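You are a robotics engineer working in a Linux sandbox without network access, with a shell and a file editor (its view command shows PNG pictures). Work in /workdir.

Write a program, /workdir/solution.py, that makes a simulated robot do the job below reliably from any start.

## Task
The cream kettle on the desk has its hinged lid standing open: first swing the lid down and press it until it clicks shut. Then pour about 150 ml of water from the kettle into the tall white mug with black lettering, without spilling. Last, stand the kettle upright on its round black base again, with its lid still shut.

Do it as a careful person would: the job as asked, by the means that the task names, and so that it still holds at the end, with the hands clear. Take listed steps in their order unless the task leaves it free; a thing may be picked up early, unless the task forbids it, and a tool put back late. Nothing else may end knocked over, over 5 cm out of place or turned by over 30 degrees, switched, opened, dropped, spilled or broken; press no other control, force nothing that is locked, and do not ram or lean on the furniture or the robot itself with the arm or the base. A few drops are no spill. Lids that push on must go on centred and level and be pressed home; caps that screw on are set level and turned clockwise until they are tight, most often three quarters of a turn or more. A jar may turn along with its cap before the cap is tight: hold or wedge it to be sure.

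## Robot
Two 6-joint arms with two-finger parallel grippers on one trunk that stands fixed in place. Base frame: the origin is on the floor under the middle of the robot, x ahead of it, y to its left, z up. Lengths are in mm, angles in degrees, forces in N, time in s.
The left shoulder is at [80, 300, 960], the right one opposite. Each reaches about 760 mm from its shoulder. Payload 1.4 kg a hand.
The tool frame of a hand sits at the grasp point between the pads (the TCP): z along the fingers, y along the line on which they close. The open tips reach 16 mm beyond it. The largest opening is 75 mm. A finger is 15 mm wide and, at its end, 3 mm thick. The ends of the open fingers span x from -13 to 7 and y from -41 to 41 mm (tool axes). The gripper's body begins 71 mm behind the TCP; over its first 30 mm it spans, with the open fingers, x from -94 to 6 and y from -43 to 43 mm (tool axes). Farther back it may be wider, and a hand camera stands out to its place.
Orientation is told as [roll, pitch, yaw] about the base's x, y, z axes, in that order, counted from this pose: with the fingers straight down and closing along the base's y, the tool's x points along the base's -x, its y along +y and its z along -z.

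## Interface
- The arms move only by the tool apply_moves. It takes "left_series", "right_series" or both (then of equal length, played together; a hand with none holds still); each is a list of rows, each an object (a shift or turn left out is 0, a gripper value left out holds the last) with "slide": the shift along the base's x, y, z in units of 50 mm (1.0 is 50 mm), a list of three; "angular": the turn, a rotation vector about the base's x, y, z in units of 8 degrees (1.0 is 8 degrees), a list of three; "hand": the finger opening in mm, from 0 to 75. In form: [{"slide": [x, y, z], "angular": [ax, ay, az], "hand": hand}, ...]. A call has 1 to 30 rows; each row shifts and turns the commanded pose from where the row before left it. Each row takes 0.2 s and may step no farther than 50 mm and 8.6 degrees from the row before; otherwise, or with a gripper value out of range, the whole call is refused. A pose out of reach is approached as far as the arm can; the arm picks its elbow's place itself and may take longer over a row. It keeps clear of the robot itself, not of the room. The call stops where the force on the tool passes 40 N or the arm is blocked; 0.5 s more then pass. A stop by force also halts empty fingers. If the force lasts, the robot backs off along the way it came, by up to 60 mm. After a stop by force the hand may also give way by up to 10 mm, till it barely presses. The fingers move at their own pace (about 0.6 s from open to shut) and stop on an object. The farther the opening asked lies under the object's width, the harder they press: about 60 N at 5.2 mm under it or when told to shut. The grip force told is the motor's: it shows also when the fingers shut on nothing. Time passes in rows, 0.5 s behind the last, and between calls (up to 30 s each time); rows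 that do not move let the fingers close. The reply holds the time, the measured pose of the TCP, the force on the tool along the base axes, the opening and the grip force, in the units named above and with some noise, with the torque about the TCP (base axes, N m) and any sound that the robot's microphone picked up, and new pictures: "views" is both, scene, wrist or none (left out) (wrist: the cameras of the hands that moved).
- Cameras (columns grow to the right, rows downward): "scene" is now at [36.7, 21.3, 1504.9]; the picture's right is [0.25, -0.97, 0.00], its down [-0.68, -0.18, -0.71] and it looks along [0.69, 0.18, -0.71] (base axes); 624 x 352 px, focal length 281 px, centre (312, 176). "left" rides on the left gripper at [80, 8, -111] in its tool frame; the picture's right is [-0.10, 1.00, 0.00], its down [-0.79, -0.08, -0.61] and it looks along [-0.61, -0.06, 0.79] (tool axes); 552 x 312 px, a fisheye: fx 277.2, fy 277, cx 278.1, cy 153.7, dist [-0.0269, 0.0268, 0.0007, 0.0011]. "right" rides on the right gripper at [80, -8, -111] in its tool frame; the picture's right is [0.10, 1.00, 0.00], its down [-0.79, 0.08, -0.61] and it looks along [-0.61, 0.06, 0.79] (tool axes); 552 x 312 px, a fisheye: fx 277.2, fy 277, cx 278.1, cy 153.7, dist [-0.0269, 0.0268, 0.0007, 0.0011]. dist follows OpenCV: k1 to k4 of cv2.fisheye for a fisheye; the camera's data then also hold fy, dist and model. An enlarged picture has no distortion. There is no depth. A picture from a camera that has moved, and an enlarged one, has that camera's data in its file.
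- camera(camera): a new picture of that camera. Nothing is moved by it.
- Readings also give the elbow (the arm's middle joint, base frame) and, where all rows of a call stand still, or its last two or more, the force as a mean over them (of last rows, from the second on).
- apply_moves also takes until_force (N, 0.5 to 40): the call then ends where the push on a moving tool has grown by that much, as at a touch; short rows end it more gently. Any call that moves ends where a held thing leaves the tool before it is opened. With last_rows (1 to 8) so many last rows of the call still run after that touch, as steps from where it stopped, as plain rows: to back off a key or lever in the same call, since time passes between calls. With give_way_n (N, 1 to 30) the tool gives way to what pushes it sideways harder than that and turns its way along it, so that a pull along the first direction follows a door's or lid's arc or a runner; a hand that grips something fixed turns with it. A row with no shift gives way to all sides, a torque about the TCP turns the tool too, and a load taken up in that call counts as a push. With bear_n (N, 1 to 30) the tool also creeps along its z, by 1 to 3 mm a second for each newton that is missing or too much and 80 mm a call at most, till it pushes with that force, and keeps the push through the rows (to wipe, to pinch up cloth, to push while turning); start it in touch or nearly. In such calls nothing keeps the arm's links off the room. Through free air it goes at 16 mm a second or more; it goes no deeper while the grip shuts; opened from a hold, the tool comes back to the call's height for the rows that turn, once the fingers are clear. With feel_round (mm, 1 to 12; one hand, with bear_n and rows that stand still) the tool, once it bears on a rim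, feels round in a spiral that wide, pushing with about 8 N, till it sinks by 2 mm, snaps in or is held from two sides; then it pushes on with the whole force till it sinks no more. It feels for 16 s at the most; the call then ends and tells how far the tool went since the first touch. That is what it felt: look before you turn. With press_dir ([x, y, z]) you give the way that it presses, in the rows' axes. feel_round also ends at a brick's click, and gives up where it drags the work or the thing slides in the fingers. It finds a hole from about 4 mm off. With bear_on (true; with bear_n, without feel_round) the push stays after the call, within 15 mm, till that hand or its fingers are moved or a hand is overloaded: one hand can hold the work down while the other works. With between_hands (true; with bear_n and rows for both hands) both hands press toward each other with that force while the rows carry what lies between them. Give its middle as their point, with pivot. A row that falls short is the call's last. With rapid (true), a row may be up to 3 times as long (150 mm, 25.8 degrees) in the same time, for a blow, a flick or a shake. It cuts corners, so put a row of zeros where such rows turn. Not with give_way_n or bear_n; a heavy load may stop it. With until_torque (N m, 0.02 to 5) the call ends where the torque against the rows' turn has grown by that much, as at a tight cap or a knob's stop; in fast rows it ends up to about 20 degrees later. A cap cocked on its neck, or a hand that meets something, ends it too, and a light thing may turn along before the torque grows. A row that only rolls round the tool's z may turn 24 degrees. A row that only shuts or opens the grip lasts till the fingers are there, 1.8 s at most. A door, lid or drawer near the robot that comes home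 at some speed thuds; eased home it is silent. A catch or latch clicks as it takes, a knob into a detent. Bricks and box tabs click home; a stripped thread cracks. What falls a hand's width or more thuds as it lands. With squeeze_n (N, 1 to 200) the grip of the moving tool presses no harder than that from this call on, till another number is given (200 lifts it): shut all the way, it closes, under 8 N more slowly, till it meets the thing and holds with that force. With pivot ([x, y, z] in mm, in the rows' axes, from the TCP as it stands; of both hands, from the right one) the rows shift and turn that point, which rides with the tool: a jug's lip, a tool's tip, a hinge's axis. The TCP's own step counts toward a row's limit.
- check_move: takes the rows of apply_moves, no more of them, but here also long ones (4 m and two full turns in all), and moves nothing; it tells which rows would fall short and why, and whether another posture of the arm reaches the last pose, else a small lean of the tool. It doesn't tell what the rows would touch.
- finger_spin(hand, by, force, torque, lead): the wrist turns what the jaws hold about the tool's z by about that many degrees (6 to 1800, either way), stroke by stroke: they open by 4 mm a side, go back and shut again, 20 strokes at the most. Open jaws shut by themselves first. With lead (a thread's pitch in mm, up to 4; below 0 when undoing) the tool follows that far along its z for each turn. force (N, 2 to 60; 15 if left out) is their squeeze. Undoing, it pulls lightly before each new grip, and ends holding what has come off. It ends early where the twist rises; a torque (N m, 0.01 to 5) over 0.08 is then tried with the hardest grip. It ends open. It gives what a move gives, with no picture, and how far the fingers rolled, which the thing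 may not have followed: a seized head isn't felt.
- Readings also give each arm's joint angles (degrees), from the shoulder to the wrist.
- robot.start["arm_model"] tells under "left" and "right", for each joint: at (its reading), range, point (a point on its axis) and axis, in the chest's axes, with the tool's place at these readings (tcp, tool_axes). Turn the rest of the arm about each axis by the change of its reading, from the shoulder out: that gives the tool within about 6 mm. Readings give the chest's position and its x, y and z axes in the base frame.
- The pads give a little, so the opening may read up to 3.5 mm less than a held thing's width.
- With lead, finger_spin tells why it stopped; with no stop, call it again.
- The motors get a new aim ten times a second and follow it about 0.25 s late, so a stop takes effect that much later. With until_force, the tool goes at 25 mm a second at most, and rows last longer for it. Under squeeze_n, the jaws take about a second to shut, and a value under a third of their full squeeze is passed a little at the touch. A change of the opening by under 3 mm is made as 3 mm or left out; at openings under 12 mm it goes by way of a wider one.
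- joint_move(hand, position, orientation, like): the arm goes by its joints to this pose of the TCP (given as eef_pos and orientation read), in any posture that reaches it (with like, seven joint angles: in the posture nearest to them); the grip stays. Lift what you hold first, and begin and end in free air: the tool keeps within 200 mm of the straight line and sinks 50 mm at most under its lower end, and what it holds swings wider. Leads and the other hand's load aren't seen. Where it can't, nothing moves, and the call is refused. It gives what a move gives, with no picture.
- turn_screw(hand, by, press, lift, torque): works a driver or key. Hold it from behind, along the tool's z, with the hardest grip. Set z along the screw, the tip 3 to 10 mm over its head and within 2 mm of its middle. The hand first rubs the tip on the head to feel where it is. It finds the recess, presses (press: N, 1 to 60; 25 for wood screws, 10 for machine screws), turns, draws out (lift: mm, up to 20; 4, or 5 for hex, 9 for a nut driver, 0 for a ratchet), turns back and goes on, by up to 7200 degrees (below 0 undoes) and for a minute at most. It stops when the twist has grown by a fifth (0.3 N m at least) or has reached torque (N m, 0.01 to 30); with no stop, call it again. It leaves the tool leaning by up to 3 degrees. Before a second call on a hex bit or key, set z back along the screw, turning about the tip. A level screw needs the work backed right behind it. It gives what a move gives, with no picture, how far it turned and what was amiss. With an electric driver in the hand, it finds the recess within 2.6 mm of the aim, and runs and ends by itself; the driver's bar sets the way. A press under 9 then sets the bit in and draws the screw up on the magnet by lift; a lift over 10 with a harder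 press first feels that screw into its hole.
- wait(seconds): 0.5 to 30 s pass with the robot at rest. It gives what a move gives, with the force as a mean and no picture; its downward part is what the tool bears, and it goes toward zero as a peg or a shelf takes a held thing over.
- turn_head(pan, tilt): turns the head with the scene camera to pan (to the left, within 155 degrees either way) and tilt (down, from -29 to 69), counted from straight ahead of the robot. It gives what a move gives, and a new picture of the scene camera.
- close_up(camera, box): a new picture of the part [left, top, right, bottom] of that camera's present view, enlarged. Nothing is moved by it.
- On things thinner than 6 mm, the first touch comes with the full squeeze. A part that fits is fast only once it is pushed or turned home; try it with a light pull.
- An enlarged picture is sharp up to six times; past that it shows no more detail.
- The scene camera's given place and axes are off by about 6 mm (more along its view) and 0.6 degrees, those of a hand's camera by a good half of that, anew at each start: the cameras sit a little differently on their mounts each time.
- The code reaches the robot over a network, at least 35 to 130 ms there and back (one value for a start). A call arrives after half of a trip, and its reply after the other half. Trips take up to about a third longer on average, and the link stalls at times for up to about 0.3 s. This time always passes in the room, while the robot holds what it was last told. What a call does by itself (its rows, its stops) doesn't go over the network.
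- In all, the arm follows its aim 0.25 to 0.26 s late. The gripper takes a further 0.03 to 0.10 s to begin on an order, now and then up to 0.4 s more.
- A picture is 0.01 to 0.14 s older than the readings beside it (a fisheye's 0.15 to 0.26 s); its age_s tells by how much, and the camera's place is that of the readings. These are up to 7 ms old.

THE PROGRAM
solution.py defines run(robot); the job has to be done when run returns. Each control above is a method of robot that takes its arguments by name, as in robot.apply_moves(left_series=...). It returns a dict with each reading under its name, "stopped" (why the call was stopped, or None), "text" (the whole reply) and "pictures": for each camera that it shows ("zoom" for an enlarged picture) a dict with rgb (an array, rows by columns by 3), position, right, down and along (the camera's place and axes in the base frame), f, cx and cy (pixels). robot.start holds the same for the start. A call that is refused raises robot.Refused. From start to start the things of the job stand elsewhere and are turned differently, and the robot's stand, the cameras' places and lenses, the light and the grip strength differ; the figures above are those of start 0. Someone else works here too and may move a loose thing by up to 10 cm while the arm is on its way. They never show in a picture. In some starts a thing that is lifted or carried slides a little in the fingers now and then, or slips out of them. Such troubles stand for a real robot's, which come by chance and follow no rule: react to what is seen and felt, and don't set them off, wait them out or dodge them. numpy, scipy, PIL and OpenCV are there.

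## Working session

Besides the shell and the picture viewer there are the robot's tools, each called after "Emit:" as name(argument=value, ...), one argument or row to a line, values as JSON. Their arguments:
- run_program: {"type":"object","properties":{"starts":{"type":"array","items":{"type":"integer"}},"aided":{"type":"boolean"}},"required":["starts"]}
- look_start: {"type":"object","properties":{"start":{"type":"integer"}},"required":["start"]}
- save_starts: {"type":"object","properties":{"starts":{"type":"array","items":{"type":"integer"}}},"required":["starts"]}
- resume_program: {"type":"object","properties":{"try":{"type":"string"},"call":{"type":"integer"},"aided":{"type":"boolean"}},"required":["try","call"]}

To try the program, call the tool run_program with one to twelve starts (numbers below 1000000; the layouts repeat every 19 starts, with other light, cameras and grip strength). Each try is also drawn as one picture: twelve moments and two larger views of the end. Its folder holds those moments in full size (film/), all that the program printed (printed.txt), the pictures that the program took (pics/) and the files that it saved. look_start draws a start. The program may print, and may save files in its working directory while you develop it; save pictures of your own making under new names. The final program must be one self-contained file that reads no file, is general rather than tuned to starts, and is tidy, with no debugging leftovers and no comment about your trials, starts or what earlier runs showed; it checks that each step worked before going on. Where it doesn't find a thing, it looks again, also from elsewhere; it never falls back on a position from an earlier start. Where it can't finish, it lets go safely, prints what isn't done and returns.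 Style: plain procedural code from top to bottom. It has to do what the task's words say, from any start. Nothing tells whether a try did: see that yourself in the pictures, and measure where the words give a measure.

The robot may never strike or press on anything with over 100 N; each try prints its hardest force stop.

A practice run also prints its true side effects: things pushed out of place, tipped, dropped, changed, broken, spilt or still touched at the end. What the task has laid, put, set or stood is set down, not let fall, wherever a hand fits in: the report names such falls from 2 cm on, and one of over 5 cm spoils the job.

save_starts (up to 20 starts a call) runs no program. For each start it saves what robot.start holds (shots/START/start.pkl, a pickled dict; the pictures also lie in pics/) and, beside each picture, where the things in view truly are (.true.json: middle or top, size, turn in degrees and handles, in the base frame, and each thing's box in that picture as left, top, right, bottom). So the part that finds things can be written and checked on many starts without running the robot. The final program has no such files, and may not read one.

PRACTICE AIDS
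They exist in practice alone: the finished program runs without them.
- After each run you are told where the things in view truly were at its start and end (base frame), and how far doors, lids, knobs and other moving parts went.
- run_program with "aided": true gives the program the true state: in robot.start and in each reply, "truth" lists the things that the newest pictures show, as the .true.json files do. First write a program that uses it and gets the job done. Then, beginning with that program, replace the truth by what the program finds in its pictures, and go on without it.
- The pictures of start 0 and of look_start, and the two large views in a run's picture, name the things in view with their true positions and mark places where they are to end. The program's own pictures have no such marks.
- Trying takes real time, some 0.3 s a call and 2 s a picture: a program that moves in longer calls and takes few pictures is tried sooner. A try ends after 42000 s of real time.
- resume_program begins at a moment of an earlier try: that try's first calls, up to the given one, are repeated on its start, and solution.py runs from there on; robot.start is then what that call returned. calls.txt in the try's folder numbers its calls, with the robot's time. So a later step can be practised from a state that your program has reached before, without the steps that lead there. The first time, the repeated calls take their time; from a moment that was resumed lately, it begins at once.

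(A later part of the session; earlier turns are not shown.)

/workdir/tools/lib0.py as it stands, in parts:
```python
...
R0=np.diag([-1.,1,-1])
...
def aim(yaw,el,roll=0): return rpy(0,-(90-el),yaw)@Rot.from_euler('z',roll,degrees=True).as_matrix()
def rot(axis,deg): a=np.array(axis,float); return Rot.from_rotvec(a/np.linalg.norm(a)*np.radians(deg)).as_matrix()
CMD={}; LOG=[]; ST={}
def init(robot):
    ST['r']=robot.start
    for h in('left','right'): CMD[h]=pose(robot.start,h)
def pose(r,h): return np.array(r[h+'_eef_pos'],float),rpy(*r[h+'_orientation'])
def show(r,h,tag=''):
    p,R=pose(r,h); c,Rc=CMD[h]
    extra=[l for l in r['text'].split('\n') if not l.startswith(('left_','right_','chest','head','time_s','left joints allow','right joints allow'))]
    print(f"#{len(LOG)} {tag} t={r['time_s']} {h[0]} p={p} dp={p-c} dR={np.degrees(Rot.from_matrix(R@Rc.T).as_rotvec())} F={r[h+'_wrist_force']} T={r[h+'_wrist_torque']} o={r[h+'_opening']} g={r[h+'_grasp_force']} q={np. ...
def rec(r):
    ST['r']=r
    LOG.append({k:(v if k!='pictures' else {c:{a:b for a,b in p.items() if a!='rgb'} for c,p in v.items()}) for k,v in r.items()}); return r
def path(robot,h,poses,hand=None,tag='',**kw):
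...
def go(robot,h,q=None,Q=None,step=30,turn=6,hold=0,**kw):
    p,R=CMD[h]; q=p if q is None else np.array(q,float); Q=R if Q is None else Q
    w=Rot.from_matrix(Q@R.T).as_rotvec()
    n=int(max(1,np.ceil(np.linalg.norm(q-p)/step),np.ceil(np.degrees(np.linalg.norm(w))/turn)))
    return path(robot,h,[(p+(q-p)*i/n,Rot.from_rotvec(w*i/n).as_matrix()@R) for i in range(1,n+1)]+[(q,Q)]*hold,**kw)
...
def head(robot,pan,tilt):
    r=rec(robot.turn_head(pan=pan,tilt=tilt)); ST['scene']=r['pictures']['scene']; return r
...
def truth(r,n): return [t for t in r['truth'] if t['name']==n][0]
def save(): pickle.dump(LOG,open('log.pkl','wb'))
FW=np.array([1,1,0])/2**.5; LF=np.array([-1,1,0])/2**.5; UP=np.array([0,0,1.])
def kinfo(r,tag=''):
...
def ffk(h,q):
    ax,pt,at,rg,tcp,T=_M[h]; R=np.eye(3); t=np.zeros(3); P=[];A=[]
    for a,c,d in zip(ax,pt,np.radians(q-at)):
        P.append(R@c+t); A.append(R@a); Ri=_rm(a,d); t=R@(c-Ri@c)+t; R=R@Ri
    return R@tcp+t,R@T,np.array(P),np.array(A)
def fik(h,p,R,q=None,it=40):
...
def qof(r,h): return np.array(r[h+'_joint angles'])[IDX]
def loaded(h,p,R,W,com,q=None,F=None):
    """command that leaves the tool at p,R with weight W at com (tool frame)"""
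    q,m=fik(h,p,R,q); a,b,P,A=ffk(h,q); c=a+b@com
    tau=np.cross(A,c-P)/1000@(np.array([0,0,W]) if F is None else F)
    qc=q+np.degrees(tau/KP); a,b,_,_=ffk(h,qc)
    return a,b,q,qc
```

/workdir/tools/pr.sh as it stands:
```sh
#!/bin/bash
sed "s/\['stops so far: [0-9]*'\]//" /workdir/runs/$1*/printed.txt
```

Emit:
resume_program(
  try="006_start0",
  call=35,
  aided=true,
)

```text
start 0: the program ran to its end; ended at 68 s after 4 calls; force stops 0; side effects: kettle is still touched; picture: runs/008_start0/film.png
truly, at the start (base frame, mm): kettle lid middle [578.0, 82.0, 1022.0], turned to 81.7 degrees (shut 0.0, open 82.0); kettle middle [593.0, 98.0, 864.0], turned -135.0 degrees; tall mug middle [548.0, -165.0, 813.0], turned -65.0 degrees; word block middle [453.0, -318.0, 957.0], turned -135.0 degrees; kettle switch middle [508.0, 149.0, 788.0], turned to 0.0 degrees (shut 0.0, open 14.0); sequin jar middle [516.0, -368.0, 983.0], turned -135.0 degrees; sealed sequin tube middle [516.0, -368.0, 976.0], turned -135.0 degrees; kettle base middle [615.0, 120.0, 761.0], turned -135.0 degrees; sequin jar lid middle [516.0, -368.0, 1062.0], turned -135.0 degrees; sequin jar middle [544.0, -453.0, 983.0], turned -135.0 degrees; sealed sequin tube middle [544.0, -453.0, 976.0], turned -135.0 degrees; desk top right drawer middle [566.0, 125.0, 636.0], slid to 0.0 (shut 0.0, open 330.0); sequin jar lid middle [544.0, -453.0, 1062.0], turned -135.0 degrees; paper holder middle [477.0, -534.0, 1025.0], turned -135.0 degrees; banded paper bundle middle [506.0, -503.0, 1063.0], turned -135.0 degrees; banded paper bundle middle [486.0, -523.0, 1063.0], turned -135.0 degrees
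truly, at the end (base frame, mm): kettle lid middle [616.0, 116.0, 975.0], turned to -0.0 degrees (shut 0.0, open 82.0); kettle middle [578.0, 105.0, 878.0], turned -133.0 degrees; tall mug middle [548.0, -165.0, 813.0], turned -65.0 degrees; kettle base top [617.0, 120.0, 767.0], turned -15.0 degrees; kettle switch middle [480.0, 159.0, 823.0], turned to 0.0 degrees (shut 0.0, open 14.0); kettle base middle [617.0, 120.0, 761.0], turned -135.0 degrees; word block middle [453.0, -318.0, 957.0], turned -135.0 degrees; tape dispenser middle [728.0, -120.0, 786.0], turned -130.0 degrees; sequin jar middle [516.0, -368.0, 983.0], turned -135.0 degrees; sealed sequin tube middle [516.0, -368.0, 976.0], turned -135.0 degrees; sequin jar lid middle [516.0, -368.0, 1062.0], turned -135.0 degrees; tape runner middle [822.0, -27.0, 766.0], turned -55.0 degrees; sequin jar middle [544.0, -453.0, 983.0], turned -135.0 degrees; sealed sequin tube middle [544.0, -453.0, 976.0], turned -135.0 degrees; sequin jar lid middle [544.0, -453.0, 1062.0], turned -135.0 degrees; paper holder middle [477.0, -534.0, 1025.0], turned -135.0 degrees
truly, parts that move: kettle lid turns from 0 (shut) to 82 (open) degrees: 81.7 at the start, -0 to 81.7 on the way, -0 at the end; kettle switch turns from 0 (shut) to 14 (open) degrees: 0 at the start, 0 to 0 on the way, 0 at the end; desk top right drawer slides from 0 (shut) to 330 (open) mm: 0 at the start, 0 to 0 on the way, 0 at the end
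[ 10.9 132.5 -19.9]
[  0.   -4.9  -3.8 -17.1   0.7  -8.9] [ 18.9   0.3 144.9]
#1  t=60.6 l p=[520.3  18.3 882.3] dp=[0. 0. 0.] dR=[0. 0. 0.] F=[-4.5, 1.0, -4.3] T=[-0.71, 0.19, 0.04] o=20.3 g=60.3 q=[ 25  32   0 118 -42  69   0] stopped in row 28 (left hand): the arm was blocked; the commanded pose is now the measured one ['stops so far: 2', 'stopped in row 28 (left hand): the arm was blocked; the commanded pose is now the measured one']
        lid=-0.0 piv=[576.0, 75.0, 979.0] ax=[0.71, -0.68, -0.19] | K c=[578.0, 105.0, 879.0] yaw=-133.0 tilt=11 h=[517.0, 35.0, 899.0]
[-0.32, 0.28, -16.78]
#2 wait t=63.2 l p=[520.2  18.4 881.8] dp=[-0.1  0.1 -0.5] dR=[ 0.2 -0.1 -0.1] F=[-2.1, 1.2, -2.7] T=[-0.57, 0.25, 0.2] o=20.3 g=60.7 q=[ 25  32   0 118 -42  69   0]  ['stops so far: 2']
        lid=-0.0 piv=[576.0, 75.0, 979.0] ax=[0.71, -0.68, -0.19] | K c=[578.0, 105.0, 878.0] yaw=-133.0 tilt=11 h=[517.0, 35.0, 899.0]
[-2.56, 0.95, -2.48]
#3 wait t=65.8 l p=[520.2  18.3 881.5] dp=[-0.1  0.  -0.8] dR=[ 0.3 -0.1 -0.1] F=[-2.5, -0.2, -2.7] T=[-0.55, 0.23, 0.19] o=20.3 g=60.0 q=[ 25  32   0 118 -42  69   0]  ['stops so far: 2']
        lid=-0.0 piv=[576.0, 74.0, 979.0] ax=[0.71, -0.68, -0.19] | K c=[578.0, 105.0, 878.0] yaw=-133.0 tilt=11 h=[517.0, 35.0, 899.0]
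[-2.51, 0.7, -2.72]
#4 wait t=68.4 l p=[520.2  18.4 881.4] dp=[-0.1  0.1 -0.9] dR=[ 0.3 -0.2 -0.2] F=[-2.3, 1.2, -3.2] T=[-0.52, 0.23, 0.22] o=20.3 g=60.0 q=[ 25  32   0 118 -42  69   0]  ['stops so far: 2']
        lid=-0.0 piv=[576.0, 74.0, 979.0] ax=[0.71, -0.68, -0.19] | K c=[578.0, 105.0, 878.0] yaw=-133.0 tilt=11 h=[517.0, 35.0, 899.0]
[-2.64, 0.9, -2.62]
```

```bash
cd /workdir; cat > exp6.py <<'E'
def run(robot):
    init(robot); h='left'
    p,R=CMD[h]; q=qof(robot.start,h)
    com=R.T@(np.array([620,117,850.])-p); print(com)
    P=[]
    for i in range(1,21):
        W=min(18,i*1.5); dz=max(0,i-6)*9
        a,b,q,qc=loaded(h,p+UP*dz,R,W,com,q); P.append((a,b))
    print(q,qc-q,a-p-UP*dz)
    r=path(robot,h,P+[P[-1]]*8,views='both'); kinfo(r); print(r['left_mean force'])
    for i in range(2):
        r=rec(robot.wait(seconds=2)); show(r,'left','wait'); kinfo(r); print(r['left_mean force'])
    r=head(robot,0,48); kinfo(r)
    save()
E
cat tools/lib0.py exp6.py > solution.py
```

```text
(no output)
```

Emit:
resume_program(
  try="006_start0",
  call=35,
  aided=true,
)

```text
start 0: the program ran to its end; ended at 67 s after 4 calls; force stops 0; side effects: kettle is still touched; picture: runs/009_start0/film.png
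truly, at the start (base frame, mm): kettle lid middle [578.0, 82.0, 1022.0], turned to 81.7 degrees (shut 0.0, open 82.0); kettle middle [593.0, 98.0, 864.0], turned -135.0 degrees; tall mug middle [548.0, -165.0, 813.0], turned -65.0 degrees; word block middle [453.0, -318.0, 957.0], turned -135.0 degrees; kettle switch middle [508.0, 149.0, 788.0], turned to 0.0 degrees (shut 0.0, open 14.0); sequin jar middle [516.0, -368.0, 983.0], turned -135.0 degrees; sealed sequin tube middle [516.0, -368.0, 976.0], turned -135.0 degrees; kettle base middle [615.0, 120.0, 761.0], turned -135.0 degrees; sequin jar lid middle [516.0, -368.0, 1062.0], turned -135.0 degrees; sequin jar middle [544.0, -453.0, 983.0], turned -135.0 degrees; sealed sequin tube middle [544.0, -453.0, 976.0], turned -135.0 degrees; desk top right drawer middle [566.0, 125.0, 636.0], slid to 0.0 (shut 0.0, open 330.0); sequin jar lid middle [544.0, -453.0, 1062.0], turned -135.0 degrees; paper holder middle [477.0, -534.0, 1025.0], turned -135.0 degrees; banded paper bundle middle [506.0, -503.0, 1063.0], turned -135.0 degrees; banded paper bundle middle [486.0, -523.0, 1063.0], turned -135.0 degrees
truly, at the end (base frame, mm): kettle lid middle [620.0, 117.0, 993.0], turned to -0.0 degrees (shut 0.0, open 82.0); kettle middle [578.0, 106.0, 897.0], turned -133.0 degrees; tall mug middle [548.0, -165.0, 813.0], turned -65.0 degrees; kettle switch middle [478.0, 162.0, 847.0], turned to -0.0 degrees (shut 0.0, open 14.0); kettle base middle [617.0, 120.0, 761.0], turned -135.0 degrees; word block middle [453.0, -318.0, 957.0], turned -135.0 degrees; sequin jar middle [516.0, -368.0, 983.0], turned -135.0 degrees; sealed sequin tube middle [516.0, -368.0, 976.0], turned -135.0 degrees; tape dispenser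 middle [728.0, -120.0, 786.0], turned -130.0 degrees; sequin jar lid middle [516.0, -368.0, 1062.0], turned -135.0 degrees; tape runner middle [822.0, -27.0, 766.0], turned -55.0 degrees; sequin jar middle [544.0, -453.0, 983.0], turned -135.0 degrees; sealed sequin tube middle [544.0, -453.0, 976.0], turned -135.0 degrees; sequin jar lid middle [544.0, -453.0, 1062.0], turned -135.0 degrees; paper holder middle [477.0, -534.0, 1025.0], turned -135.0 degrees; banded paper bundle middle [506.0, -503.0, 1063.0], turned -135.0 degrees
truly, parts that move: kettle lid turns from 0 (shut) to 82 (open) degrees: 81.7 at the start, -0 to 81.7 on the way, -0 at the end; kettle switch turns from 0 (shut) to 14 (open) degrees: 0 at the start, 0 to 0 on the way, -0 at the end; desk top right drawer slides from 0 (shut) to 330 (open) mm: 0 at the start, 0 to 0 on the way, 0 at the end
[ 10.9 132.5 -19.9]
[ 25.1  23.3 113.3 -38.4  68.8  -0.8] [  0.   -7.3  -5.9 -25.6   1.1 -13.3] [  2.   12.7 222.1]
#1  t=60.6 l p=[527.   18.1 917.4] dp=[0. 0. 0.] dR=[0. 0. 0.] F=[1.5, -2.0, -13.2] T=[-1.44, 0.43, 0.03] o=20.3 g=60.3 q=[ 25  28   0 115 -34  70  -1] stopped in row 28 (left hand): the arm was blocked; the commanded pose is now the measured one ['stops so far: 2', 'stopped in row 28 (left hand): the arm was blocked; the commanded pose is now the measured one']
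        lid=-0.0 piv=[583.0, 75.0, 1009.0] ax=[0.7, -0.68, -0.2] | K c=[584.0, 104.0, 908.0] yaw=-133.0 tilt=12 h=[523.0, 35.0, 931.0]
[0.28, -0.05, -16.69]
#2 wait t=63.2 l p=[521.   20.5 906.3] dp=[ -6.    2.4 -11.1] dR=[ 0.8  1.5 -0.2] F=[0.6, -0.2, -11.3] T=[-1.03, 0.89, 0.06] o=20.3 g=60.2 q=[ 25  28   0 116 -33  70  -1]  ['stops so far: 2']
        lid=-0.0 piv=[580.0, 76.0, 998.0] ax=[0.7, -0.68, -0.22] | K c=[578.0, 107.0, 897.0] yaw=-133.0 tilt=14 h=[518.0, 37.0, 920.0]
[1.0, -0.65, -11.91]
#3 wait t=65.8 l p=[521.1  20.5 906.5] dp=[ -5.9   2.4 -10.9] dR=[ 0.8  1.5 -0.2] F=[0.1, -1.0, -11.7] T=[-1.08, 0.83, 0.04] o=20.3 g=59.8 q=[ 25  28   0 116 -33  70  -1]  ['stops so far: 2']
        lid=-0.0 piv=[580.0, 76.0, 998.0] ax=[0.7, -0.68, -0.22] | K c=[578.0, 106.0, 897.0] yaw=-133.0 tilt=14 h=[518.0, 37.0, 920.0]
[1.07, -0.89, -11.98]
        lid=-0.0 piv=[580.0, 76.0, 998.0] ax=[0.7, -0.68, -0.22] | K c=[578.0, 106.0, 897.0] yaw=-133.0 tilt=14 h=[518.0, 37.0, 921.0]
```

```bash
cd /workdir; cat > exp6.py <<'E'
def run(robot):
    init(robot); h='left'
    p,R=CMD[h]; q=qof(robot.start,h); print(q)
    dq=np.array([0,-6.5,-5,-24,1,-10.])
    P=[ffk(h,q+dq*i/8)[:2] for i in range(1,9)]
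    print(P[-1][0]-p)
    r=path(robot,h,P+[P[-1]]*3); kinfo(r); print(r['left_mean force'], qof(r,h)-q)
    for i in range(2):
        r=rec(robot.wait(seconds=1)); show(r,'left','wait'); kinfo(r); print(r['left_mean force'])
    r=head(robot,0,48); kinfo(r)
    save()
E
cat tools/lib0.py exp6.py > solution.py
```

```text
(no output)
```

Emit:
resume_program(
  try="006_start0",
  call=35,
  aided=true,
)

```text
start 0: the program ran to its end; ended at 61 s after 4 calls; force stops 0; side effects: kettle is still touched; picture: runs/010_start0/film.png
truly, at the start (base frame, mm): kettle lid middle [578.0, 82.0, 1022.0], turned to 81.7 degrees (shut 0.0, open 82.0); kettle middle [593.0, 98.0, 864.0], turned -135.0 degrees; tall mug middle [548.0, -165.0, 813.0], turned -65.0 degrees; word block middle [453.0, -318.0, 957.0], turned -135.0 degrees; kettle switch middle [508.0, 149.0, 788.0], turned to 0.0 degrees (shut 0.0, open 14.0); sequin jar middle [516.0, -368.0, 983.0], turned -135.0 degrees; sealed sequin tube middle [516.0, -368.0, 976.0], turned -135.0 degrees; kettle base middle [615.0, 120.0, 761.0], turned -135.0 degrees; sequin jar lid middle [516.0, -368.0, 1062.0], turned -135.0 degrees; sequin jar middle [544.0, -453.0, 983.0], turned -135.0 degrees; sealed sequin tube middle [544.0, -453.0, 976.0], turned -135.0 degrees; desk top right drawer middle [566.0, 125.0, 636.0], slid to 0.0 (shut 0.0, open 330.0); sequin jar lid middle [544.0, -453.0, 1062.0], turned -135.0 degrees; paper holder middle [477.0, -534.0, 1025.0], turned -135.0 degrees; banded paper bundle middle [506.0, -503.0, 1063.0], turned -135.0 degrees; banded paper bundle middle [486.0, -523.0, 1063.0], turned -135.0 degrees
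truly, at the end (base frame, mm): kettle lid middle [618.0, 118.0, 966.0], turned to -0.0 degrees (shut 0.0, open 82.0); kettle middle [598.0, 98.0, 865.0], turned -132.0 degrees; tall mug middle [548.0, -165.0, 813.0], turned -65.0 degrees; kettle base top [617.0, 120.0, 767.0], turned -15.0 degrees; kettle switch middle [509.0, 145.0, 790.0], turned to 0.0 degrees (shut 0.0, open 14.0); kettle base middle [617.0, 120.0, 761.0], turned -135.0 degrees; word block middle [453.0, -318.0, 957.0], turned -135.0 degrees; tape dispenser middle [728.0, -120.0, 786.0], turned -130.0 degrees; sequin jar middle [516.0, -368.0, 983.0], turned -135.0 degrees; sealed sequin tube middle [516.0, -368.0, 976.0], turned -135.0 degrees; tape runner middle [822.0, -27.0, 766.0], turned -55.0 degrees; sequin jar lid middle [516.0, -368.0, 1062.0], turned -135.0 degrees; sequin jar middle [544.0, -453.0, 983.0], turned -135.0 degrees; sealed sequin tube middle [544.0, -453.0, 976.0], turned -135.0 degrees; gel pen middle [901.0, -7.0, 826.0], turned -134.0 degrees; gel pen middle [914.0, -28.0, 826.0], turned -136.0 degrees
truly, parts that move: kettle lid turns from 0 (shut) to 82 (open) degrees: 81.7 at the start, -0 to 81.7 on the way, -0 at the end; kettle switch turns from 0 (shut) to 14 (open) degrees: 0 at the start, 0 to 0 on the way, 0 at the end; desk top right drawer slides from 0 (shut) to 330 (open) mm: 0 at the start, 0 to 0 on the way, 0 at the end
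[ 25.1  43.3 118.  -63.   68.7  -0.8]
[ 24.7  -1.5 194.8]
#1  t=57.2 l p=[542.5  10.  866. ] dp=[0. 0. 0.] dR=[0. 0. 0.] F=[-4.4, 0.9, -1.5] T=[-0.84, 0.11, 0.06] o=20.4 g=60.2 q=[ 25  43   0 118 -63  70  -1] stopped in row 11 (left hand): the arm was blocked; the commanded pose is now the measured one ['stops so far: 2', 'stopped in row 11 (left hand): the arm was blocked; the commanded pose is now the measured one']
        lid=-0.0 piv=[579.0, 75.0, 966.0] ax=[0.75, -0.66, -0.01] | K c=[598.0, 98.0, 865.0] yaw=-132.0 tilt=1 h=[536.0, 28.0, 880.0]
[-2.98, 1.59, -11.57] [ 0.   0.  -0.4 -0.2  0.9  0.1]
#2 wait t=58.8 l p=[542.5   9.9 865.9] dp=[ 0.  -0.1 -0.1] dR=[-0.  -0.1  0.1] F=[-0.9, 0.1, -1.5] T=[-0.81, 0.24, 0.11] o=20.3 g=60.2 q=[ 25  43   0 118 -63  70  -1]  ['stops so far: 2']
        lid=-0.0 piv=[579.0, 75.0, 966.0] ax=[0.75, -0.66, -0.01] | K c=[598.0, 98.0, 865.0] yaw=-132.0 tilt=1 h=[536.0, 28.0, 880.0]
[-1.38, 0.34, -1.22]
#3 wait t=60.4 l p=[542.4   9.9 865.8] dp=[-0.1 -0.1 -0.2] dR=[-0.  -0.1  0.1] F=[-2.0, 1.5, -1.6] T=[-0.72, 0.27, 0.1] o=20.3 g=59.9 q=[ 25  43   0 118 -63  70  -1]  ['stops so far: 2']
        lid=-0.0 piv=[579.0, 75.0, 965.0] ax=[0.75, -0.66, -0.01] | K c=[598.0, 98.0, 865.0] yaw=-132.0 tilt=1 h=[536.0, 28.0, 880.0]
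[-1.51, 0.42, -1.35]
        lid=-0.0 piv=[579.0, 75.0, 965.0] ax=[0.75, -0.66, -0.01] | K c=[598.0, 98.0, 865.0] yaw=-132.0 tilt=1 h=[536.0, 28.0, 880.0]
```

```bash
cd /workdir; cat > tools/t1.py <<'E'
import sys; sys.path.insert(0,'tools')
from kin import *
np.set_printoptions(precision=2,suppress=True,linewidth=190)
K=np.array([80,80,80,10,10,10.])
def F(q,tau):
    p,R,P,A=ffk('left',np.array(q,float)); J=np.c_[np.cross(A,p-P)/1000,A].T
    return np.linalg.solve(J.T,-np.array(tau))
base=np.array([-0.27,1.32,-0.36,0.52,0.28,-0.36])
for q,qc,m in [([25.1,43.3,117.6,-63.2,69.6,-.7],[25.1,36.8,113,-87,69.7,-10.8],[-2.98,1.59,-11.57]),
  ([25,28,115,-34,70,-1],[25.1,16,107.4,-64,70,-14],[.28,-.05,-16.69]),
  ([25,32,118,-42,69,0],[25.1,25,112,-62,69.5,-9.7],[-.32,.28,-16.78]),
  ([25.2,43.2,117.8,-63,69,-.4],[25.1,39.3,115.7,-73.6,69.2,-6.7],[-1.35,.42,-8.47]),
  ([25.1,43.1,117.9,-63.2,69,-1.2],[25.1,40.9,116.4,-71.5,69.1,-5.2],[-4.47,2.3,-1.11]),
  ([25.2,43.2,117.9,-63.1,69,-1],[25.1,42.1,117.2,-67.3,68.9,-3],[-4.27,2.3,-.84])]:
    tau=K*np.radians(np.array(qc)-q)+base
    print(tau,F(q,tau),m)
# gravity torques of 12 N
q=np.array([25.1,43.3,118,-63,68.7,-.8]); p,R,P,A=ffk('left',q); print(np.cross(A,np.array([620,117,850.])-P)/1000@[0,0,12])
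E
python3 tools/t1.py
```

```text
[-0.27 -7.76 -6.78 -3.63  0.3  -2.12] [ -6.27   2.54 -12.55  -1.67   1.16   0.32] [-2.98, 1.59, -11.57]
[ -0.13 -15.44 -10.97  -4.72   0.28  -2.63] [  0.84  -1.71 -33.23  -4.11  -0.16   0.44] [0.28, -0.05, -16.69]
[-0.13 -8.45 -8.74 -2.97  0.37 -2.05] [-12.34   4.92 -19.2   -3.58  -1.04   1.07] [-0.32, 0.28, -16.78]
[-0.41 -4.13 -3.29 -1.33  0.31 -1.46] [-3.66  0.97 -8.58 -1.99  0.    0.19] [-1.35, 0.42, -8.47]
[-0.27 -1.75 -2.45 -0.93  0.3  -1.06] [-5.3   2.23 -2.25 -0.92  0.43  0.19] [-4.47, 2.3, -1.11]
[-0.41 -0.22 -1.34 -0.21  0.26 -0.71] [-5.24  1.8   0.34 -0.65  0.17  0.25] [-4.27, 2.3, -0.84]
[ 0.   -6.78 -4.6  -2.98  0.12 -1.56]
```

```bash
cd /workdir; cat >> tools/t1.py <<'E'
C=[([25.1,43.3,117.6,-63.2,69.6,-.7],[25.1,36.8,113,-87,69.7,-10.8],[-2.98,1.59,-11.57]),
  ([25,28,115,-34,70,-1],[25.1,16,107.4,-64,70,-14],[.28,-.05,-16.69]),
  ([25,32,118,-42,69,0],[25.1,25,112,-62,69.5,-9.7],[-.32,.28,-16.78]),
  ([25.2,43.2,117.8,-63,69,-.4],[25.1,39.3,115.7,-73.6,69.2,-6.7],[-1.35,.42,-8.47])]
def cl(v,L): n=np.linalg.norm(v); return v*min(1,L/n)
res=[]
for Lp in (80,100,120,140,160,200,400):
  for Lr in (10,15,20,25,30,60):
    e=[];ts=[]
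    for q,qc,m in C:
        q=np.array(q,float); qc=np.array(qc); qc=qc+np.degrees(base/K)
        p,R,_,_=ffk('left',q); pc,Rc,_,_=ffk('left',qc)
        w=Rot.from_matrix(Rc@R.T).as_rotvec()
        qq,_=fik('left',p+cl(pc-p,Lp),Rot.from_rotvec(cl(w,np.radians(Lr))).as_matrix()@R,q)
        t=K*np.radians(qq-q); e.append(F(q,t)[:3]-m); ts.append(t[1:4])
    res.append((np.linalg.norm(e),'cart',Lp,Lr,np.array(e)[:,[0,2]].ravel(),np.ravel(ts)))
for t2 in (6,7,8,9,10,12):
 for t4 in (4,5,6,7,8,10):
  for t5 in (1.5,2,2.5,3,3.5,5):
    e=[]
    for q,qc,m in C:
        t=K*np.radians(np.array(qc)-q)+base; L=np.array([99,t2,t4,t5,9,9]); e.append(F(q,np.clip(t,-L,L))[:3]-m)
    res.append((np.linalg.norm(e),'tq',t2,t4,t5,np.array(e)[:,[0,2]].ravel()))
for r in sorted(res,key=lambda r:r[0])[:10]: print(*r)
E
python3 tools/t1.py | tail -10
```

```text
4.56169177547785 tq 8 6 3.5 [-0.15 -1.61  0.36  2.88 -0.99  0.63 -2.31 -0.11]
4.697474614090836 tq 8 6 3 [-1.45 -3.1  -0.58  1.1  -0.99  0.63 -2.31 -0.11]
5.217401976563788 tq 9 6 3.5 [-0.15 -1.61  3.05  0.44  0.12 -0.65 -2.31 -0.11]
5.310281888823767 tq 7 5 2 [-1.04 -3.9  -0.71  1.1  -1.05  0.73 -2.31 -0.11]
5.546211494795727 tq 7 5 2.5 [ 0.26 -2.41  0.23  2.88  0.01  2.46 -2.31 -0.11]
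5.6153876371504925 tq 9 6 3 [-1.45 -3.1   2.12 -1.35  0.12 -0.65 -2.31 -0.11]
5.698237658872961 tq 6 4 1.5 [ 0.21 -2.41  0.11  2.88 -0.11  2.46 -2.31 -0.11]
6.586842436476571 tq 8 6 2.5 [-2.75 -4.58 -1.52 -0.69 -1.99 -1.01 -2.31 -0.11]
6.830837012707569 tq 9 7 3.5 [-3.64 -1.37 -1.4  -0.69 -4.32 -1.3  -2.31 -0.11]
7.117490541774565 tq 7 5 1.5 [-2.34 -5.38 -1.64 -0.69 -2.11 -1.01 -2.31 -0.11]
```

```bash
cd /workdir; cat >> tools/lib0.py <<'E'
KPTS=[('kettle','centre',(-31.5,0,98)),('kettle','handles',(-124.5,0,113)),('kettle lid','pivot',(-61,0,199)),('kettle switch','pivot',(-36,63,22)),('kettle switch','handles',(-57.3,101.1,26))]
def kpose(r):
    T={t['name']:t for t in r['truth']}; a=[];b=[]
    for n,k,x in KPTS:
        if n in T and k in T[n]: a.append(x); b.append(np.ravel(T[n][k])[:3])
    if 'kettle lid' in T:
        a.append((-61,-60,199)); b.append(np.array(T['kettle lid']['pivot'])+60*np.array(T['kettle lid']['axis']))
    a=np.array(a,float); b=np.array(b,float)
    Rk=Rot.align_vectors(b-b.mean(0),a-a.mean(0))[0].as_matrix()
    return b.mean(0)-Rk@a.mean(0),Rk
def kp(r,tag=''):
    t,Rk=kpose(r); e=Rot.from_matrix(Rk).as_euler('ZYX',degrees=True)
    p,R=pose(r,'left')
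    print(f"      {tag} foot={t} yaw,tilt,roll={e} inhand={R.T@(t-p)} {np.degrees(Rot.from_matrix(R.T@Rk@Rot.from_euler('ZYX',[-90,90,0],degrees=True).as_matrix()@R0).as_rotvec())} meanF={r.get('left_mean force')}")
E
cat > exp7.py <<'E'
def servo(robot,t,Rk,n=2,step=8,tag=''):
    for i in range(n):
        t0,R0_=kpose(ST['r']); p,R=CMD['left']; D=Rk@R0_.T; pm=pose(ST['r'],'left')[0]
        r=go(robot,'left',p+(t+D@(pm-t0)-pm),D@R,step=step,turn=2,hold=3,tag=tag); kp(r)
    return r
def run(robot):
    init(robot); h='left'
    kp(ST['r'])
    B=np.array([617,120,766.]); Rb=rot(UP,45)
    servo(robot,B+UP*50,Rb,3,tag='hover')
    for i in range(7):
        r=go(robot,h,CMD[h][0]-UP*10,step=3,hold=3,tag='down'); kp(r)
    r=rec(robot.wait(seconds=3)); show(r,h,'wait'); kp(r)
    for i in range(8):
        r=go(robot,h,CMD[h][0]+UP*12,rot(FW,-1.5)@CMD[h][1],step=4,hold=3,tag='up'); kp(r)
        if r['stopped']: break
    save()
E
cat tools/lib0.py exp7.py > solution.py; tail -2 runs/009_start0/calls.txt
```

```text
38 65.8 s wait
39 66.9 s turn_head
```

Emit:
resume_program(
  try="009_start0",
  call=39,
  aided=true,
)

```text
start 0: the program ran to its end; ended at 107 s after 19 calls; force stops 0; side effects: kettle is still touched; picture: runs/011_start0/film.png
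truly, at the start (base frame, mm): kettle lid middle [578.0, 82.0, 1022.0], turned to 81.7 degrees (shut 0.0, open 82.0); kettle middle [593.0, 98.0, 864.0], turned -135.0 degrees; tall mug middle [548.0, -165.0, 813.0], turned -65.0 degrees; word block middle [453.0, -318.0, 957.0], turned -135.0 degrees; kettle switch middle [508.0, 149.0, 788.0], turned to 0.0 degrees (shut 0.0, open 14.0); sequin jar middle [516.0, -368.0, 983.0], turned -135.0 degrees; sealed sequin tube middle [516.0, -368.0, 976.0], turned -135.0 degrees; kettle base middle [615.0, 120.0, 761.0], turned -135.0 degrees; sequin jar lid middle [516.0, -368.0, 1062.0], turned -135.0 degrees; sequin jar middle [544.0, -453.0, 983.0], turned -135.0 degrees; sealed sequin tube middle [544.0, -453.0, 976.0], turned -135.0 degrees; desk top right drawer middle [566.0, 125.0, 636.0], slid to 0.0 (shut 0.0, open 330.0); sequin jar lid middle [544.0, -453.0, 1062.0], turned -135.0 degrees; paper holder middle [477.0, -534.0, 1025.0], turned -135.0 degrees; banded paper bundle middle [506.0, -503.0, 1063.0], turned -135.0 degrees; banded paper bundle middle [486.0, -523.0, 1063.0], turned -135.0 degrees
truly, at the end (base frame, mm): kettle lid middle [609.0, 124.0, 967.0], turned to -0.0 degrees (shut 0.0, open 82.0); kettle middle [586.0, 103.0, 867.0], turned -135.0 degrees; tall mug middle [548.0, -165.0, 813.0], turned -65.0 degrees; kettle base top [616.0, 121.0, 767.0], turned -15.0 degrees; kettle switch middle [499.0, 152.0, 792.0], turned to 0.0 degrees (shut 0.0, open 14.0); kettle base middle [616.0, 121.0, 761.0], turned -135.0 degrees; word block middle [453.0, -318.0, 957.0], turned -135.0 degrees; tape dispenser middle [728.0, -120.0, 786.0], turned -130.0 degrees; sequin jar middle [516.0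, -368.0, 983.0], turned -135.0 degrees; sealed sequin tube middle [516.0, -368.0, 976.0], turned -135.0 degrees; tape runner middle [822.0, -27.0, 766.0], turned -55.0 degrees; sequin jar lid middle [516.0, -368.0, 1062.0], turned -135.0 degrees; sequin jar middle [544.0, -453.0, 983.0], turned -135.0 degrees; sealed sequin tube middle [544.0, -453.0, 976.0], turned -135.0 degrees; gel pen middle [901.0, -7.0, 826.0], turned -134.0 degrees; sequin jar lid middle [544.0, -453.0, 1062.0], turned -135.0 degrees
truly, parts that move: kettle lid turns from 0 (shut) to 82 (open) degrees: 81.7 at the start, -0 to 81.7 on the way, -0 at the end; kettle switch turns from 0 (shut) to 14 (open) degrees: 0 at the start, 0 to 0 on the way, 0 at the end; desk top right drawer slides from 0 (shut) to 330 (open) mm: 0 at the start, 0 to 0 on the way, 0 at the end
0.31, 0.17] o=19.9 g=60.4 q=[ 25  46   0 118 -72  68   2]  ['stops so far: 4']
       foot=[622.  117.6 766. ] yaw,tilt,roll=[46.7  0.1 -0.1] inhand=[ 95.8 139.7 -22.8] [ -4.7 177.2  -5.4] meanF=[-0.4, -0.15, 5.01]
#13 up t=96.2 l p=[542.3   6.2 869.4] dp=[11.9 -7.  34.7] dR=[-2.4 -6.2 -0.2] F=[5.6, -3.5, 1.1] T=[0.21, 0.36, -0.31] o=19.9 g=59.7 q=[ 25  46   0 118 -72  68   2]  ['stops so far: 4']
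       foot=[621.4 118.6 766.1] yaw,tilt,roll=[46.8 -0.1 -0.1] inhand=[ 96.7 140.1 -23.5] [ -5.  177.4  -5.4] meanF=[5.77, -2.7, 0.92]
#14 up t=98.0 l p=[539.1   7.6 869.9] dp=[ 8.7 -5.6 23.2] dR=[-1.4 -5.  -0.3] F=[5.3, -3.0, -2.4] T=[-0.11, -0.19, -0.17] o=19.9 g=59.9 q=[ 25  46   0 119 -72  68   2]  ['stops so far: 4']
       foot=[618.2 119.6 766.1] yaw,tilt,roll=[46.6 -0.1  0. ] inhand=[ 97.  140.1 -23.4] [ -5.1 177.4  -5.2] meanF=[5.52, -3.02, -3.31]
#15 up t=99.7 l p=[535.6   9.8 870.2] dp=[ 5.2 -3.4 11.5] dR=[-0.1 -3.8 -0.5] F=[4.0, -2.2, -3.6] T=[-0.07, -0.31, -0.09] o=19.9 g=59.9 q=[ 25  45   0 120 -72  68   2]  ['stops so far: 4']
       foot=[615.2 120.6 766. ] yaw,tilt,roll=[46.2 -0.   0.1] inhand=[ 97.6 139.4 -22.2] [ -4.9 177.3  -5. ] meanF=[4.12, -2.89, -3.48]
#16 up t=101.5 l p=[532.2  11.8 870.9] dp=[ 1.8 -1.4  0.2] dR=[ 1.3 -2.5 -0.8] F=[3.9, -2.8, -6.3] T=[-0.04, -0.62, -0.14] o=19.8 g=60.5 q=[ 25  44   0 121 -72  67   2]  ['stops so far: 4']
       foot=[612.7 121.4 766.2] yaw,tilt,roll=[45.5 -0.2 -0.2] inhand=[ 98.2 139.2 -20.6] [ -5.1 176.6  -4.3] meanF=[4.39, -3.09, -6.42]
#17 up t=103.3 l p=[530.9  12.9 871.8] dp=[  0.5  -0.3 -10.9] dR=[ 2.5 -1.  -0.8] F=[5.8, -3.4, -7.2] T=[0.0, -0.55, -0.33] o=19.8 g=60.4 q=[ 24  44   0 121 -71  67   2]  ['stops so far: 4']
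       foot=[610.8 122.  765.9] yaw,tilt,roll=[45.3  0.4  0.1] inhand=[ 99.2 138.8 -19.9] [ -4.6 176.6  -4. ] meanF=[5.61, -3.36, -7.09]
#18 up t=105.1 l p=[528.8  14.4 875. ] dp=[ -1.6   1.2 -19.7] dR=[ 3.2  0.7 -0.6] F=[5.5, -3.3, -7.3] T=[0.02, -0.44, -0.4] o=19.8 g=59.9 q=[ 24  43   0 122 -71  67   3]  ['stops so far: 4']
       foot=[607.7 122.5 767.1] yaw,tilt,roll=[44.8  1.2  0.2] inhand=[ 99.6 138.8 -19.1] [ -4.3 176.4  -3. ] meanF=[6.34, -2.61, -8.31]
#19 up t=106.9 l p=[527.8  14.9 877.6] dp=[ -2.6   1.7 -29.1] dR=[ 3.9  2.3 -0.5] F=[5.2, -1.6, -8.1] T=[0.04, -0.38, -0.26] o=19.8 g=60.5 q=[ 24  42   0 122 -70  67   3]  ['stops so far: 4']
       foot=[606.3 123.3 768.8] yaw,tilt,roll=[45.7  1.3 -0. ] inhand=[ 99.  140.  -19.4] [ -5.2 176.1  -4.3] meanF=[5.09, -2.29, -7.34]
```

```bash
cd /workdir; tools/pr.sh 011 | cut -c1-220 | head -32
```

```text
       foot=[574.3 140.9 798.7] yaw,tilt,roll=[46.1  5.1 14.5] inhand=[105.4 134.8 -12. ] [ -1.9 174.8  -1.4] meanF=None
#1 hover t=70.2 l p=[535.9   9.4 882.8] dp=[0. 0. 0.] dR=[0. 0. 0.] F=[-4.5, 1.3, -4.9] T=[-0.62, -0.16, -0.08] o=20.0 g=60.2 q=[ 25  37   0 116 -50  69   1] stopped in row 11 (left hand): the arm was blocked; the comman
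       foot=[602.7 123.3 775.8] yaw,tilt,roll=[45.4  3.1  7.1] inhand=[ 98.1 138.2 -12.7] [ -4.3 174.1  -2. ] meanF=[-5.39, 2.64, -8.8]
#2 hover t=72.4 l p=[531.7  12.9 883.5] dp=[ -4.9   1.4 -35.7] dR=[ 2.1  5.3 -0. ] F=[1.1, -1.5, -6.9] T=[-0.64, 0.19, 0.08] o=19.9 g=59.7 q=[ 25  37   0 119 -54  69   1]  
       foot=[601.  124.3 773.9] yaw,tilt,roll=[45.1  3.   5.1] inhand=[101.7 136.8 -12.3] [ -3.2 174.   -1.8] meanF=[2.12, -1.32, -7.7]
#3 hover t=75.1 l p=[530.4  13.2 880.7] dp=[0. 0. 0.] dR=[0. 0. 0.] F=[-1.5, -0.6, -1.8] T=[-0.3, -0.38, 0.22] o=19.9 g=59.8 q=[ 25  37   0 119 -54  68   2] stopped in row 8 (left hand): the arm was blocked; the commande
       foot=[600.9 124.3 773.6] yaw,tilt,roll=[44.9  3.3  5. ] inhand=[ 97.1 138.6 -11.2] [ -4.  173.6  -1.3] meanF=[0.44, -0.96, -12.9]
#4 down t=77.1 l p=[530.3  12.5 877.8] dp=[-0.1 -0.7  7.1] dR=[ 0.  -0.8 -0.1] F=[-3.2, 1.0, 1.4] T=[-0.25, -0.32, 0.18] o=19.9 g=59.9 q=[ 25  38   0 119 -56  68   1]  
       foot=[603.1 123.8 772.2] yaw,tilt,roll=[44.4  2.7  4.6] inhand=[ 96.7 139.2 -11.2] [ -4.1 173.8  -0.9] meanF=[-2.72, 0.96, 1.88]
#5 down t=79.1 l p=[532.6  12.8 874.2] dp=[ 2.2 -0.4 13.5] dR=[-0.1 -2.3 -0.2] F=[-4.3, 0.5, 1.4] T=[-0.16, -0.4, 0.27] o=19.8 g=59.9 q=[ 25  39   0 119 -58  68   1]  
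       foot=[608.3 123.4 770.8] yaw,tilt,roll=[44.7  1.4  3.2] inhand=[ 96.1 138.9 -10.8] [ -4.5 173.5  -1.4] meanF=[-4.05, 1.53, 2.7]
#6 down t=81.1 l p=[534.6  12.2 870.2] dp=[ 4.2 -1.  19.5] dR=[-0.4 -3.9 -0.3] F=[-6.0, 1.4, 3.2] T=[-0.23, -0.51, 0.32] o=19.8 g=60.0 q=[ 25  41   0 119 -61  68   0]  
       foot=[613.8 123.1 768.8] yaw,tilt,roll=[44.8  0.2  1.9] inhand=[ 95.7 139.9 -11.4] [ -4.8 173.5  -1.8] meanF=[-6.05, 2.3, 3.1]
#7 down t=83.1 l p=[537.1  11.3 867.7] dp=[ 6.7 -1.9 27. ] dR=[-1.1 -5.2 -0.3] F=[-6.3, 1.3, 2.7] T=[-0.28, -0.55, 0.3] o=19.8 g=60.1 q=[ 25  43   0 119 -64  69   0]  
       foot=[617.9 120.6 766.6] yaw,tilt,roll=[44.6 -0.   0.7] inhand=[ 95.9 139.2 -11.7] [ -4.6 173.7  -1.6] meanF=[-6.41, 1.95, 4.21]
#8 down t=85.0 l p=[538.3  10.1 866.9] dp=[ 7.9 -3.1 36.2] dR=[-1.8 -5.7 -0.1] F=[-5.9, 2.5, 7.5] T=[0.33, 0.17, 0.3] o=19.9 g=60.1 q=[ 25  44   0 119 -66  69   1]  
       foot=[620.1 119.2 766.3] yaw,tilt,roll=[44.8 -0.2 -0.1] inhand=[ 94.9 139.9 -12.1] [ -5.1 173.8  -1.7] meanF=[-5.29, 1.88, 7.88]
#9 down t=87.0 l p=[541.1   8.2 866.8] dp=[10.7 -5.  46.1] dR=[-3.1 -6.8 -0.1] F=[-7.9, 3.4, 10.0] T=[0.32, 0.24, 0.45] o=19.9 g=59.5 q=[ 25  45   0 118 -69  68   2]  
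       foot=[621.7 118.3 766. ] yaw,tilt,roll=[45.6 -0.  -0.1] inhand=[ 94.5 139.9 -16.8] [ -4.9 175.5  -3. ] meanF=[-8.18, 3.27, 9.92]
#10 down t=89.0 l p=[542.6   6.1 867.2] dp=[12.2 -7.1 56.5] dR=[-4.3 -8.1 -0.3] F=[-7.4, 2.8, 10.4] T=[0.23, 0.34, 0.44] o=19.9 g=59.6 q=[ 25  46   0 118 -71  68   2]  
       foot=[621.6 118.2 766. ] yaw,tilt,roll=[46.9  0.  -0.1] inhand=[ 94.7 139.8 -23. ] [ -4.8 177.1  -5.6] meanF=[-7.82, 3.12, 10.92]
#11 wait t=92.6 l p=[542.7   6.  867.2] dp=[12.3 -7.2 56.5] dR=[-4.3 -8.1 -0.4] F=[-6.6, 2.8, 10.8] T=[0.24, 0.34, 0.4] o=19.9 g=60.3 q=[ 25  47   0 118 -71  68   2]  
       foot=[622.  117.6 766. ] yaw,tilt,roll=[46.7  0.1 -0.1] inhand=[ 94.7 139.7 -22.7] [ -4.7 177.1  -5.4] meanF=[-7.53, 2.94, 10.34]
#12 up t=94.4 l p=[542.6   6.  868.2] dp=[12.2 -7.2 45.5] dR=[-3.3 -7.1 -0.4] F=[-1.3, -0.3, 5.5] T=[0.27, 0.31, 0.17] o=19.9 g=60.4 q=[ 25  46   0 118 -72  68   2]  
       foot=[622.  117.6 766. ] yaw,tilt,roll=[46.7  0.1 -0.1] inhand=[ 95.8 139.7 -22.8] [ -4.7 177.2  -5.4] meanF=[-0.4, -0.15, 5.01]
#13 up t=96.2 l p=[542.3   6.2 869.4] dp=[11.9 -7.  34.7] dR=[-2.4 -6.2 -0.2] F=[5.6, -3.5, 1.1] T=[0.21, 0.36, -0.31] o=19.9 g=59.7 q=[ 25  46   0 118 -72  68   2]  
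       foot=[621.4 118.6 766.1] yaw,tilt,roll=[46.8 -0.1 -0.1] inhand=[ 96.7 140.1 -23.5] [ -5.  177.4  -5.4] meanF=[5.77, -2.7, 0.92]
#14 up t=98.0 l p=[539.1   7.6 869.9] dp=[ 8.7 -5.6 23.2] dR=[-1.4 -5.  -0.3] F=[5.3, -3.0, -2.4] T=[-0.11, -0.19, -0.17] o=19.9 g=59.9 q=[ 25  46   0 119 -72  68   2]  
       foot=[618.2 119.6 766.1] yaw,tilt,roll=[46.6 -0.1  0. ] inhand=[ 97.  140.1 -23.4] [ -5.1 177.4  -5.2] meanF=[5.52, -3.02, -3.31]
#15 up t=99.7 l p=[535.6   9.8 870.2] dp=[ 5.2 -3.4 11.5] dR=[-0.1 -3.8 -0.5] F=[4.0, -2.2, -3.6] T=[-0.07, -0.31, -0.09] o=19.9 g=59.9 q=[ 25  45   0 120 -72  68   2]  
       foot=[615.2 120.6 766. ] yaw,tilt,roll=[46.2 -0.   0.1] inhand=[ 97.6 139.4 -22.2] [ -4.9 177.3  -5. ] meanF=[4.12, -2.89, -3.48]
#16 up t=101.5 l p=[532.2  11.8 870.9] dp=[ 1.8 -1.4  0.2] dR=[ 1.3 -2.5 -0.8] F=[3.9, -2.8, -6.3] T=[-0.04, -0.62, -0.14] o=19.8 g=60.5 q=[ 25  44   0 121 -72  67   2]  
```

```bash
cd /workdir; python3 - <<'E'
s=open('tools/lib0.py').read()
s=s.replace("'left joints allow','right joints allow')","'left joints allow','right joints allow','stops so far','stopped in row')")
s=s.replace("{r['stopped'] or ''}","{(r['stopped'] or '')[:52]}")
s=s.replace("{np.degrees(Rot.from_matrix(R.T@Rk@Rot.from_euler('ZYX',[-90,90,0],degrees=True).as_matrix()@R0).as_rotvec())}","{np.degrees(Rot.from_matrix(Rk.T@R@aim(-90,0).T).as_rotvec())}")
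s=s.replace(" F={r[h+'_wrist_force']}"," F={r.get(h+'_mean force',r[h+'_wrist_force'])}").replace(" meanF={r.get('left_mean force')}","")
s=s.replace("def save(): pickle","def save(): print('.'*1500); pickle")
open('tools/lib0.py','w').write(s)
E
cat > tools/pr.sh <<'E'
#!/bin/bash
grep -v '^\.\.\.\.' /workdir/runs/$1*/printed.txt
E
cat > exp7.py <<'E'
def run(robot):
    init(robot); h='left'
    kp(ST['r'])
    for i in range(4):
        r=go(robot,h,CMD[h][0]+UP*35,step=7,hold=3,tag='up'); kp(r)
    for i in range(5):
        r=go(robot,h,None,rot(FW,-5)@CMD[h][1],turn=1,hold=3,tag='pitch'); kp(r)
    r=rec(robot.wait(seconds=5)); show(r,h,'wait'); kp(r)
    for i in range(3):
        r=go(robot,h,CMD[h][0]-UP*15,step=5,hold=3,tag='down'); kp(r)
    save()
E
cat tools/lib0.py exp7.py > solution.py
```

```text
(no output)
```

Emit:
resume_program(
  try="009_start0",
  call=39,
  aided=true,
)

```text
start 0: the program ran to its end; ended at 99 s after 13 calls; force stops 0; side effects: kettle is still touched; picture: runs/012_start0/film.png
truly, at the start (base frame, mm): kettle lid middle [578.0, 82.0, 1022.0], turned to 81.7 degrees (shut 0.0, open 82.0); kettle middle [593.0, 98.0, 864.0], turned -135.0 degrees; tall mug middle [548.0, -165.0, 813.0], turned -65.0 degrees; word block middle [453.0, -318.0, 957.0], turned -135.0 degrees; kettle switch middle [508.0, 149.0, 788.0], turned to 0.0 degrees (shut 0.0, open 14.0); sequin jar middle [516.0, -368.0, 983.0], turned -135.0 degrees; sealed sequin tube middle [516.0, -368.0, 976.0], turned -135.0 degrees; kettle base middle [615.0, 120.0, 761.0], turned -135.0 degrees; sequin jar lid middle [516.0, -368.0, 1062.0], turned -135.0 degrees; sequin jar middle [544.0, -453.0, 983.0], turned -135.0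 degrees; sealed sequin tube middle [544.0, -453.0, 976.0], turned -135.0 degrees; desk top right drawer middle [566.0, 125.0, 636.0], slid to 0.0 (shut 0.0, open 330.0); sequin jar lid middle [544.0, -453.0, 1062.0], turned -135.0 degrees; paper holder middle [477.0, -534.0, 1025.0], turned -135.0 degrees; banded paper bundle middle [506.0, -503.0, 1063.0], turned -135.0 degrees; banded paper bundle middle [486.0, -523.0, 1063.0], turned -135.0 degrees
truly, at the end (base frame, mm): kettle lid middle [590.0, 136.0, 976.0], turned to -0.0 degrees (shut 0.0, open 82.0); kettle middle [550.0, 113.0, 882.0], turned -139.0 degrees; tall mug middle [548.0, -165.0, 813.0], turned -65.0 degrees; kettle base top [617.0, 120.0, 767.0], turned -15.0 degrees; kettle switch middle [456.0, 167.0, 820.0], turned to -0.0 degrees (shut 0.0, open 14.0); word block middle [453.0, -318.0, 957.0], turned -135.0 degrees; kettle base middle [617.0, 120.0, 761.0], turned -135.0 degrees; sequin jar middle [516.0, -368.0, 983.0], turned -135.0 degrees; sealed sequin tube middle [516.0, -368.0, 976.0], turned -135.0 degrees; tape dispenser middle [728.0, -120.0, 786.0], turned -130.0 degrees; sequin jar lid middle [516.0, -368.0, 1062.0], turned -135.0 degrees; sequin jar middle [544.0, -453.0, 983.0], turned -135.0 degrees; sealed sequin tube middle [544.0, -453.0, 976.0], turned -135.0 degrees; tape runner middle [822.0, -27.0, 766.0], turned -55.0 degrees; sequin jar lid middle [544.0, -453.0, 1062.0], turned -135.0 degrees; paper holder middle [477.0, -534.0, 1025.0], turned -135.0 degrees
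truly, parts that move: kettle lid turns from 0 (shut) to 82 (open) degrees: 81.7 at the start, -0 to 81.7 on the way, -0 at the end; kettle switch turns from 0 (shut) to 14 (open) degrees: 0 at the start, 0 to 0 on the way, -0 at the end; desk top right drawer slides from 0 (shut) to 330 (open) mm: 0 at the start, 0 to 0 on the way, 0 at the end
T=[0.22, 0.17, 0.28] o=19.6 g=59.8 q=[ 23  22   0 128 -43  64  10]  
       foot=[531.  136.2 789. ] yaw,tilt,roll=[42.1 15.5 10. ] inhand=[ 94.5 139.9  -7.5] [5.6 2.6 2.6]
#11 down t=95.6 l p=[481.3  33.6 911.3] dp=[ -7.    4.9 -19.6] dR=[2.4 4.2 0.7] F=[-1.05, -0.49, 0.46] T=[0.37, 0.16, 0.22] o=19.5 g=59.7 q=[ 23  24   0 129 -48  64  10]  
       foot=[537.6 132.5 786.4] yaw,tilt,roll=[41.6 14.2  7.8] inhand=[ 93.9 140.1  -9.7] [5.6 2.7 1.8]
#12 down t=97.4 l p=[485.1  31.3 906.6] dp=[-3.2  2.6 -9.3] dR=[1.8 1.9 0.4] F=[-1.24, -0.7, 1.18] T=[0.27, -0.01, 0.22] o=19.6 g=59.9 q=[ 23  26   0 130 -53  64  10]  
       foot=[545.6 130.1 783.9] yaw,tilt,roll=[41.3 12.7  6.4] inhand=[ 93.5 140.  -11.6] [5.2 2.7 1.4]
#13 down t=99.2 l p=[487.4  28.8 900.9] dp=[-0.9  0.1  0. ] dR=[ 1.7 -0.7 -0.1] F=[-0.47, -0.49, 2.49] T=[0.48, -0.04, 0.14] o=19.6 g=59.7 q=[ 23  29   0 130 -58  63   9]  
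       foot=[554.6 127.5 780.8] yaw,tilt,roll=[40.7 10.4  4.8] inhand=[ 93.4 140.7 -12.1] [5.  3.2 0.9]
............................................................................................................................................................................................................................................................................................................................................................................................................................................................................................................................................................................................................................................................................................................................................................................................................................................................................................................................................................................................................................................................................................................................................................................................................................................................................................................................................................................................................................................................................................................................................................
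```

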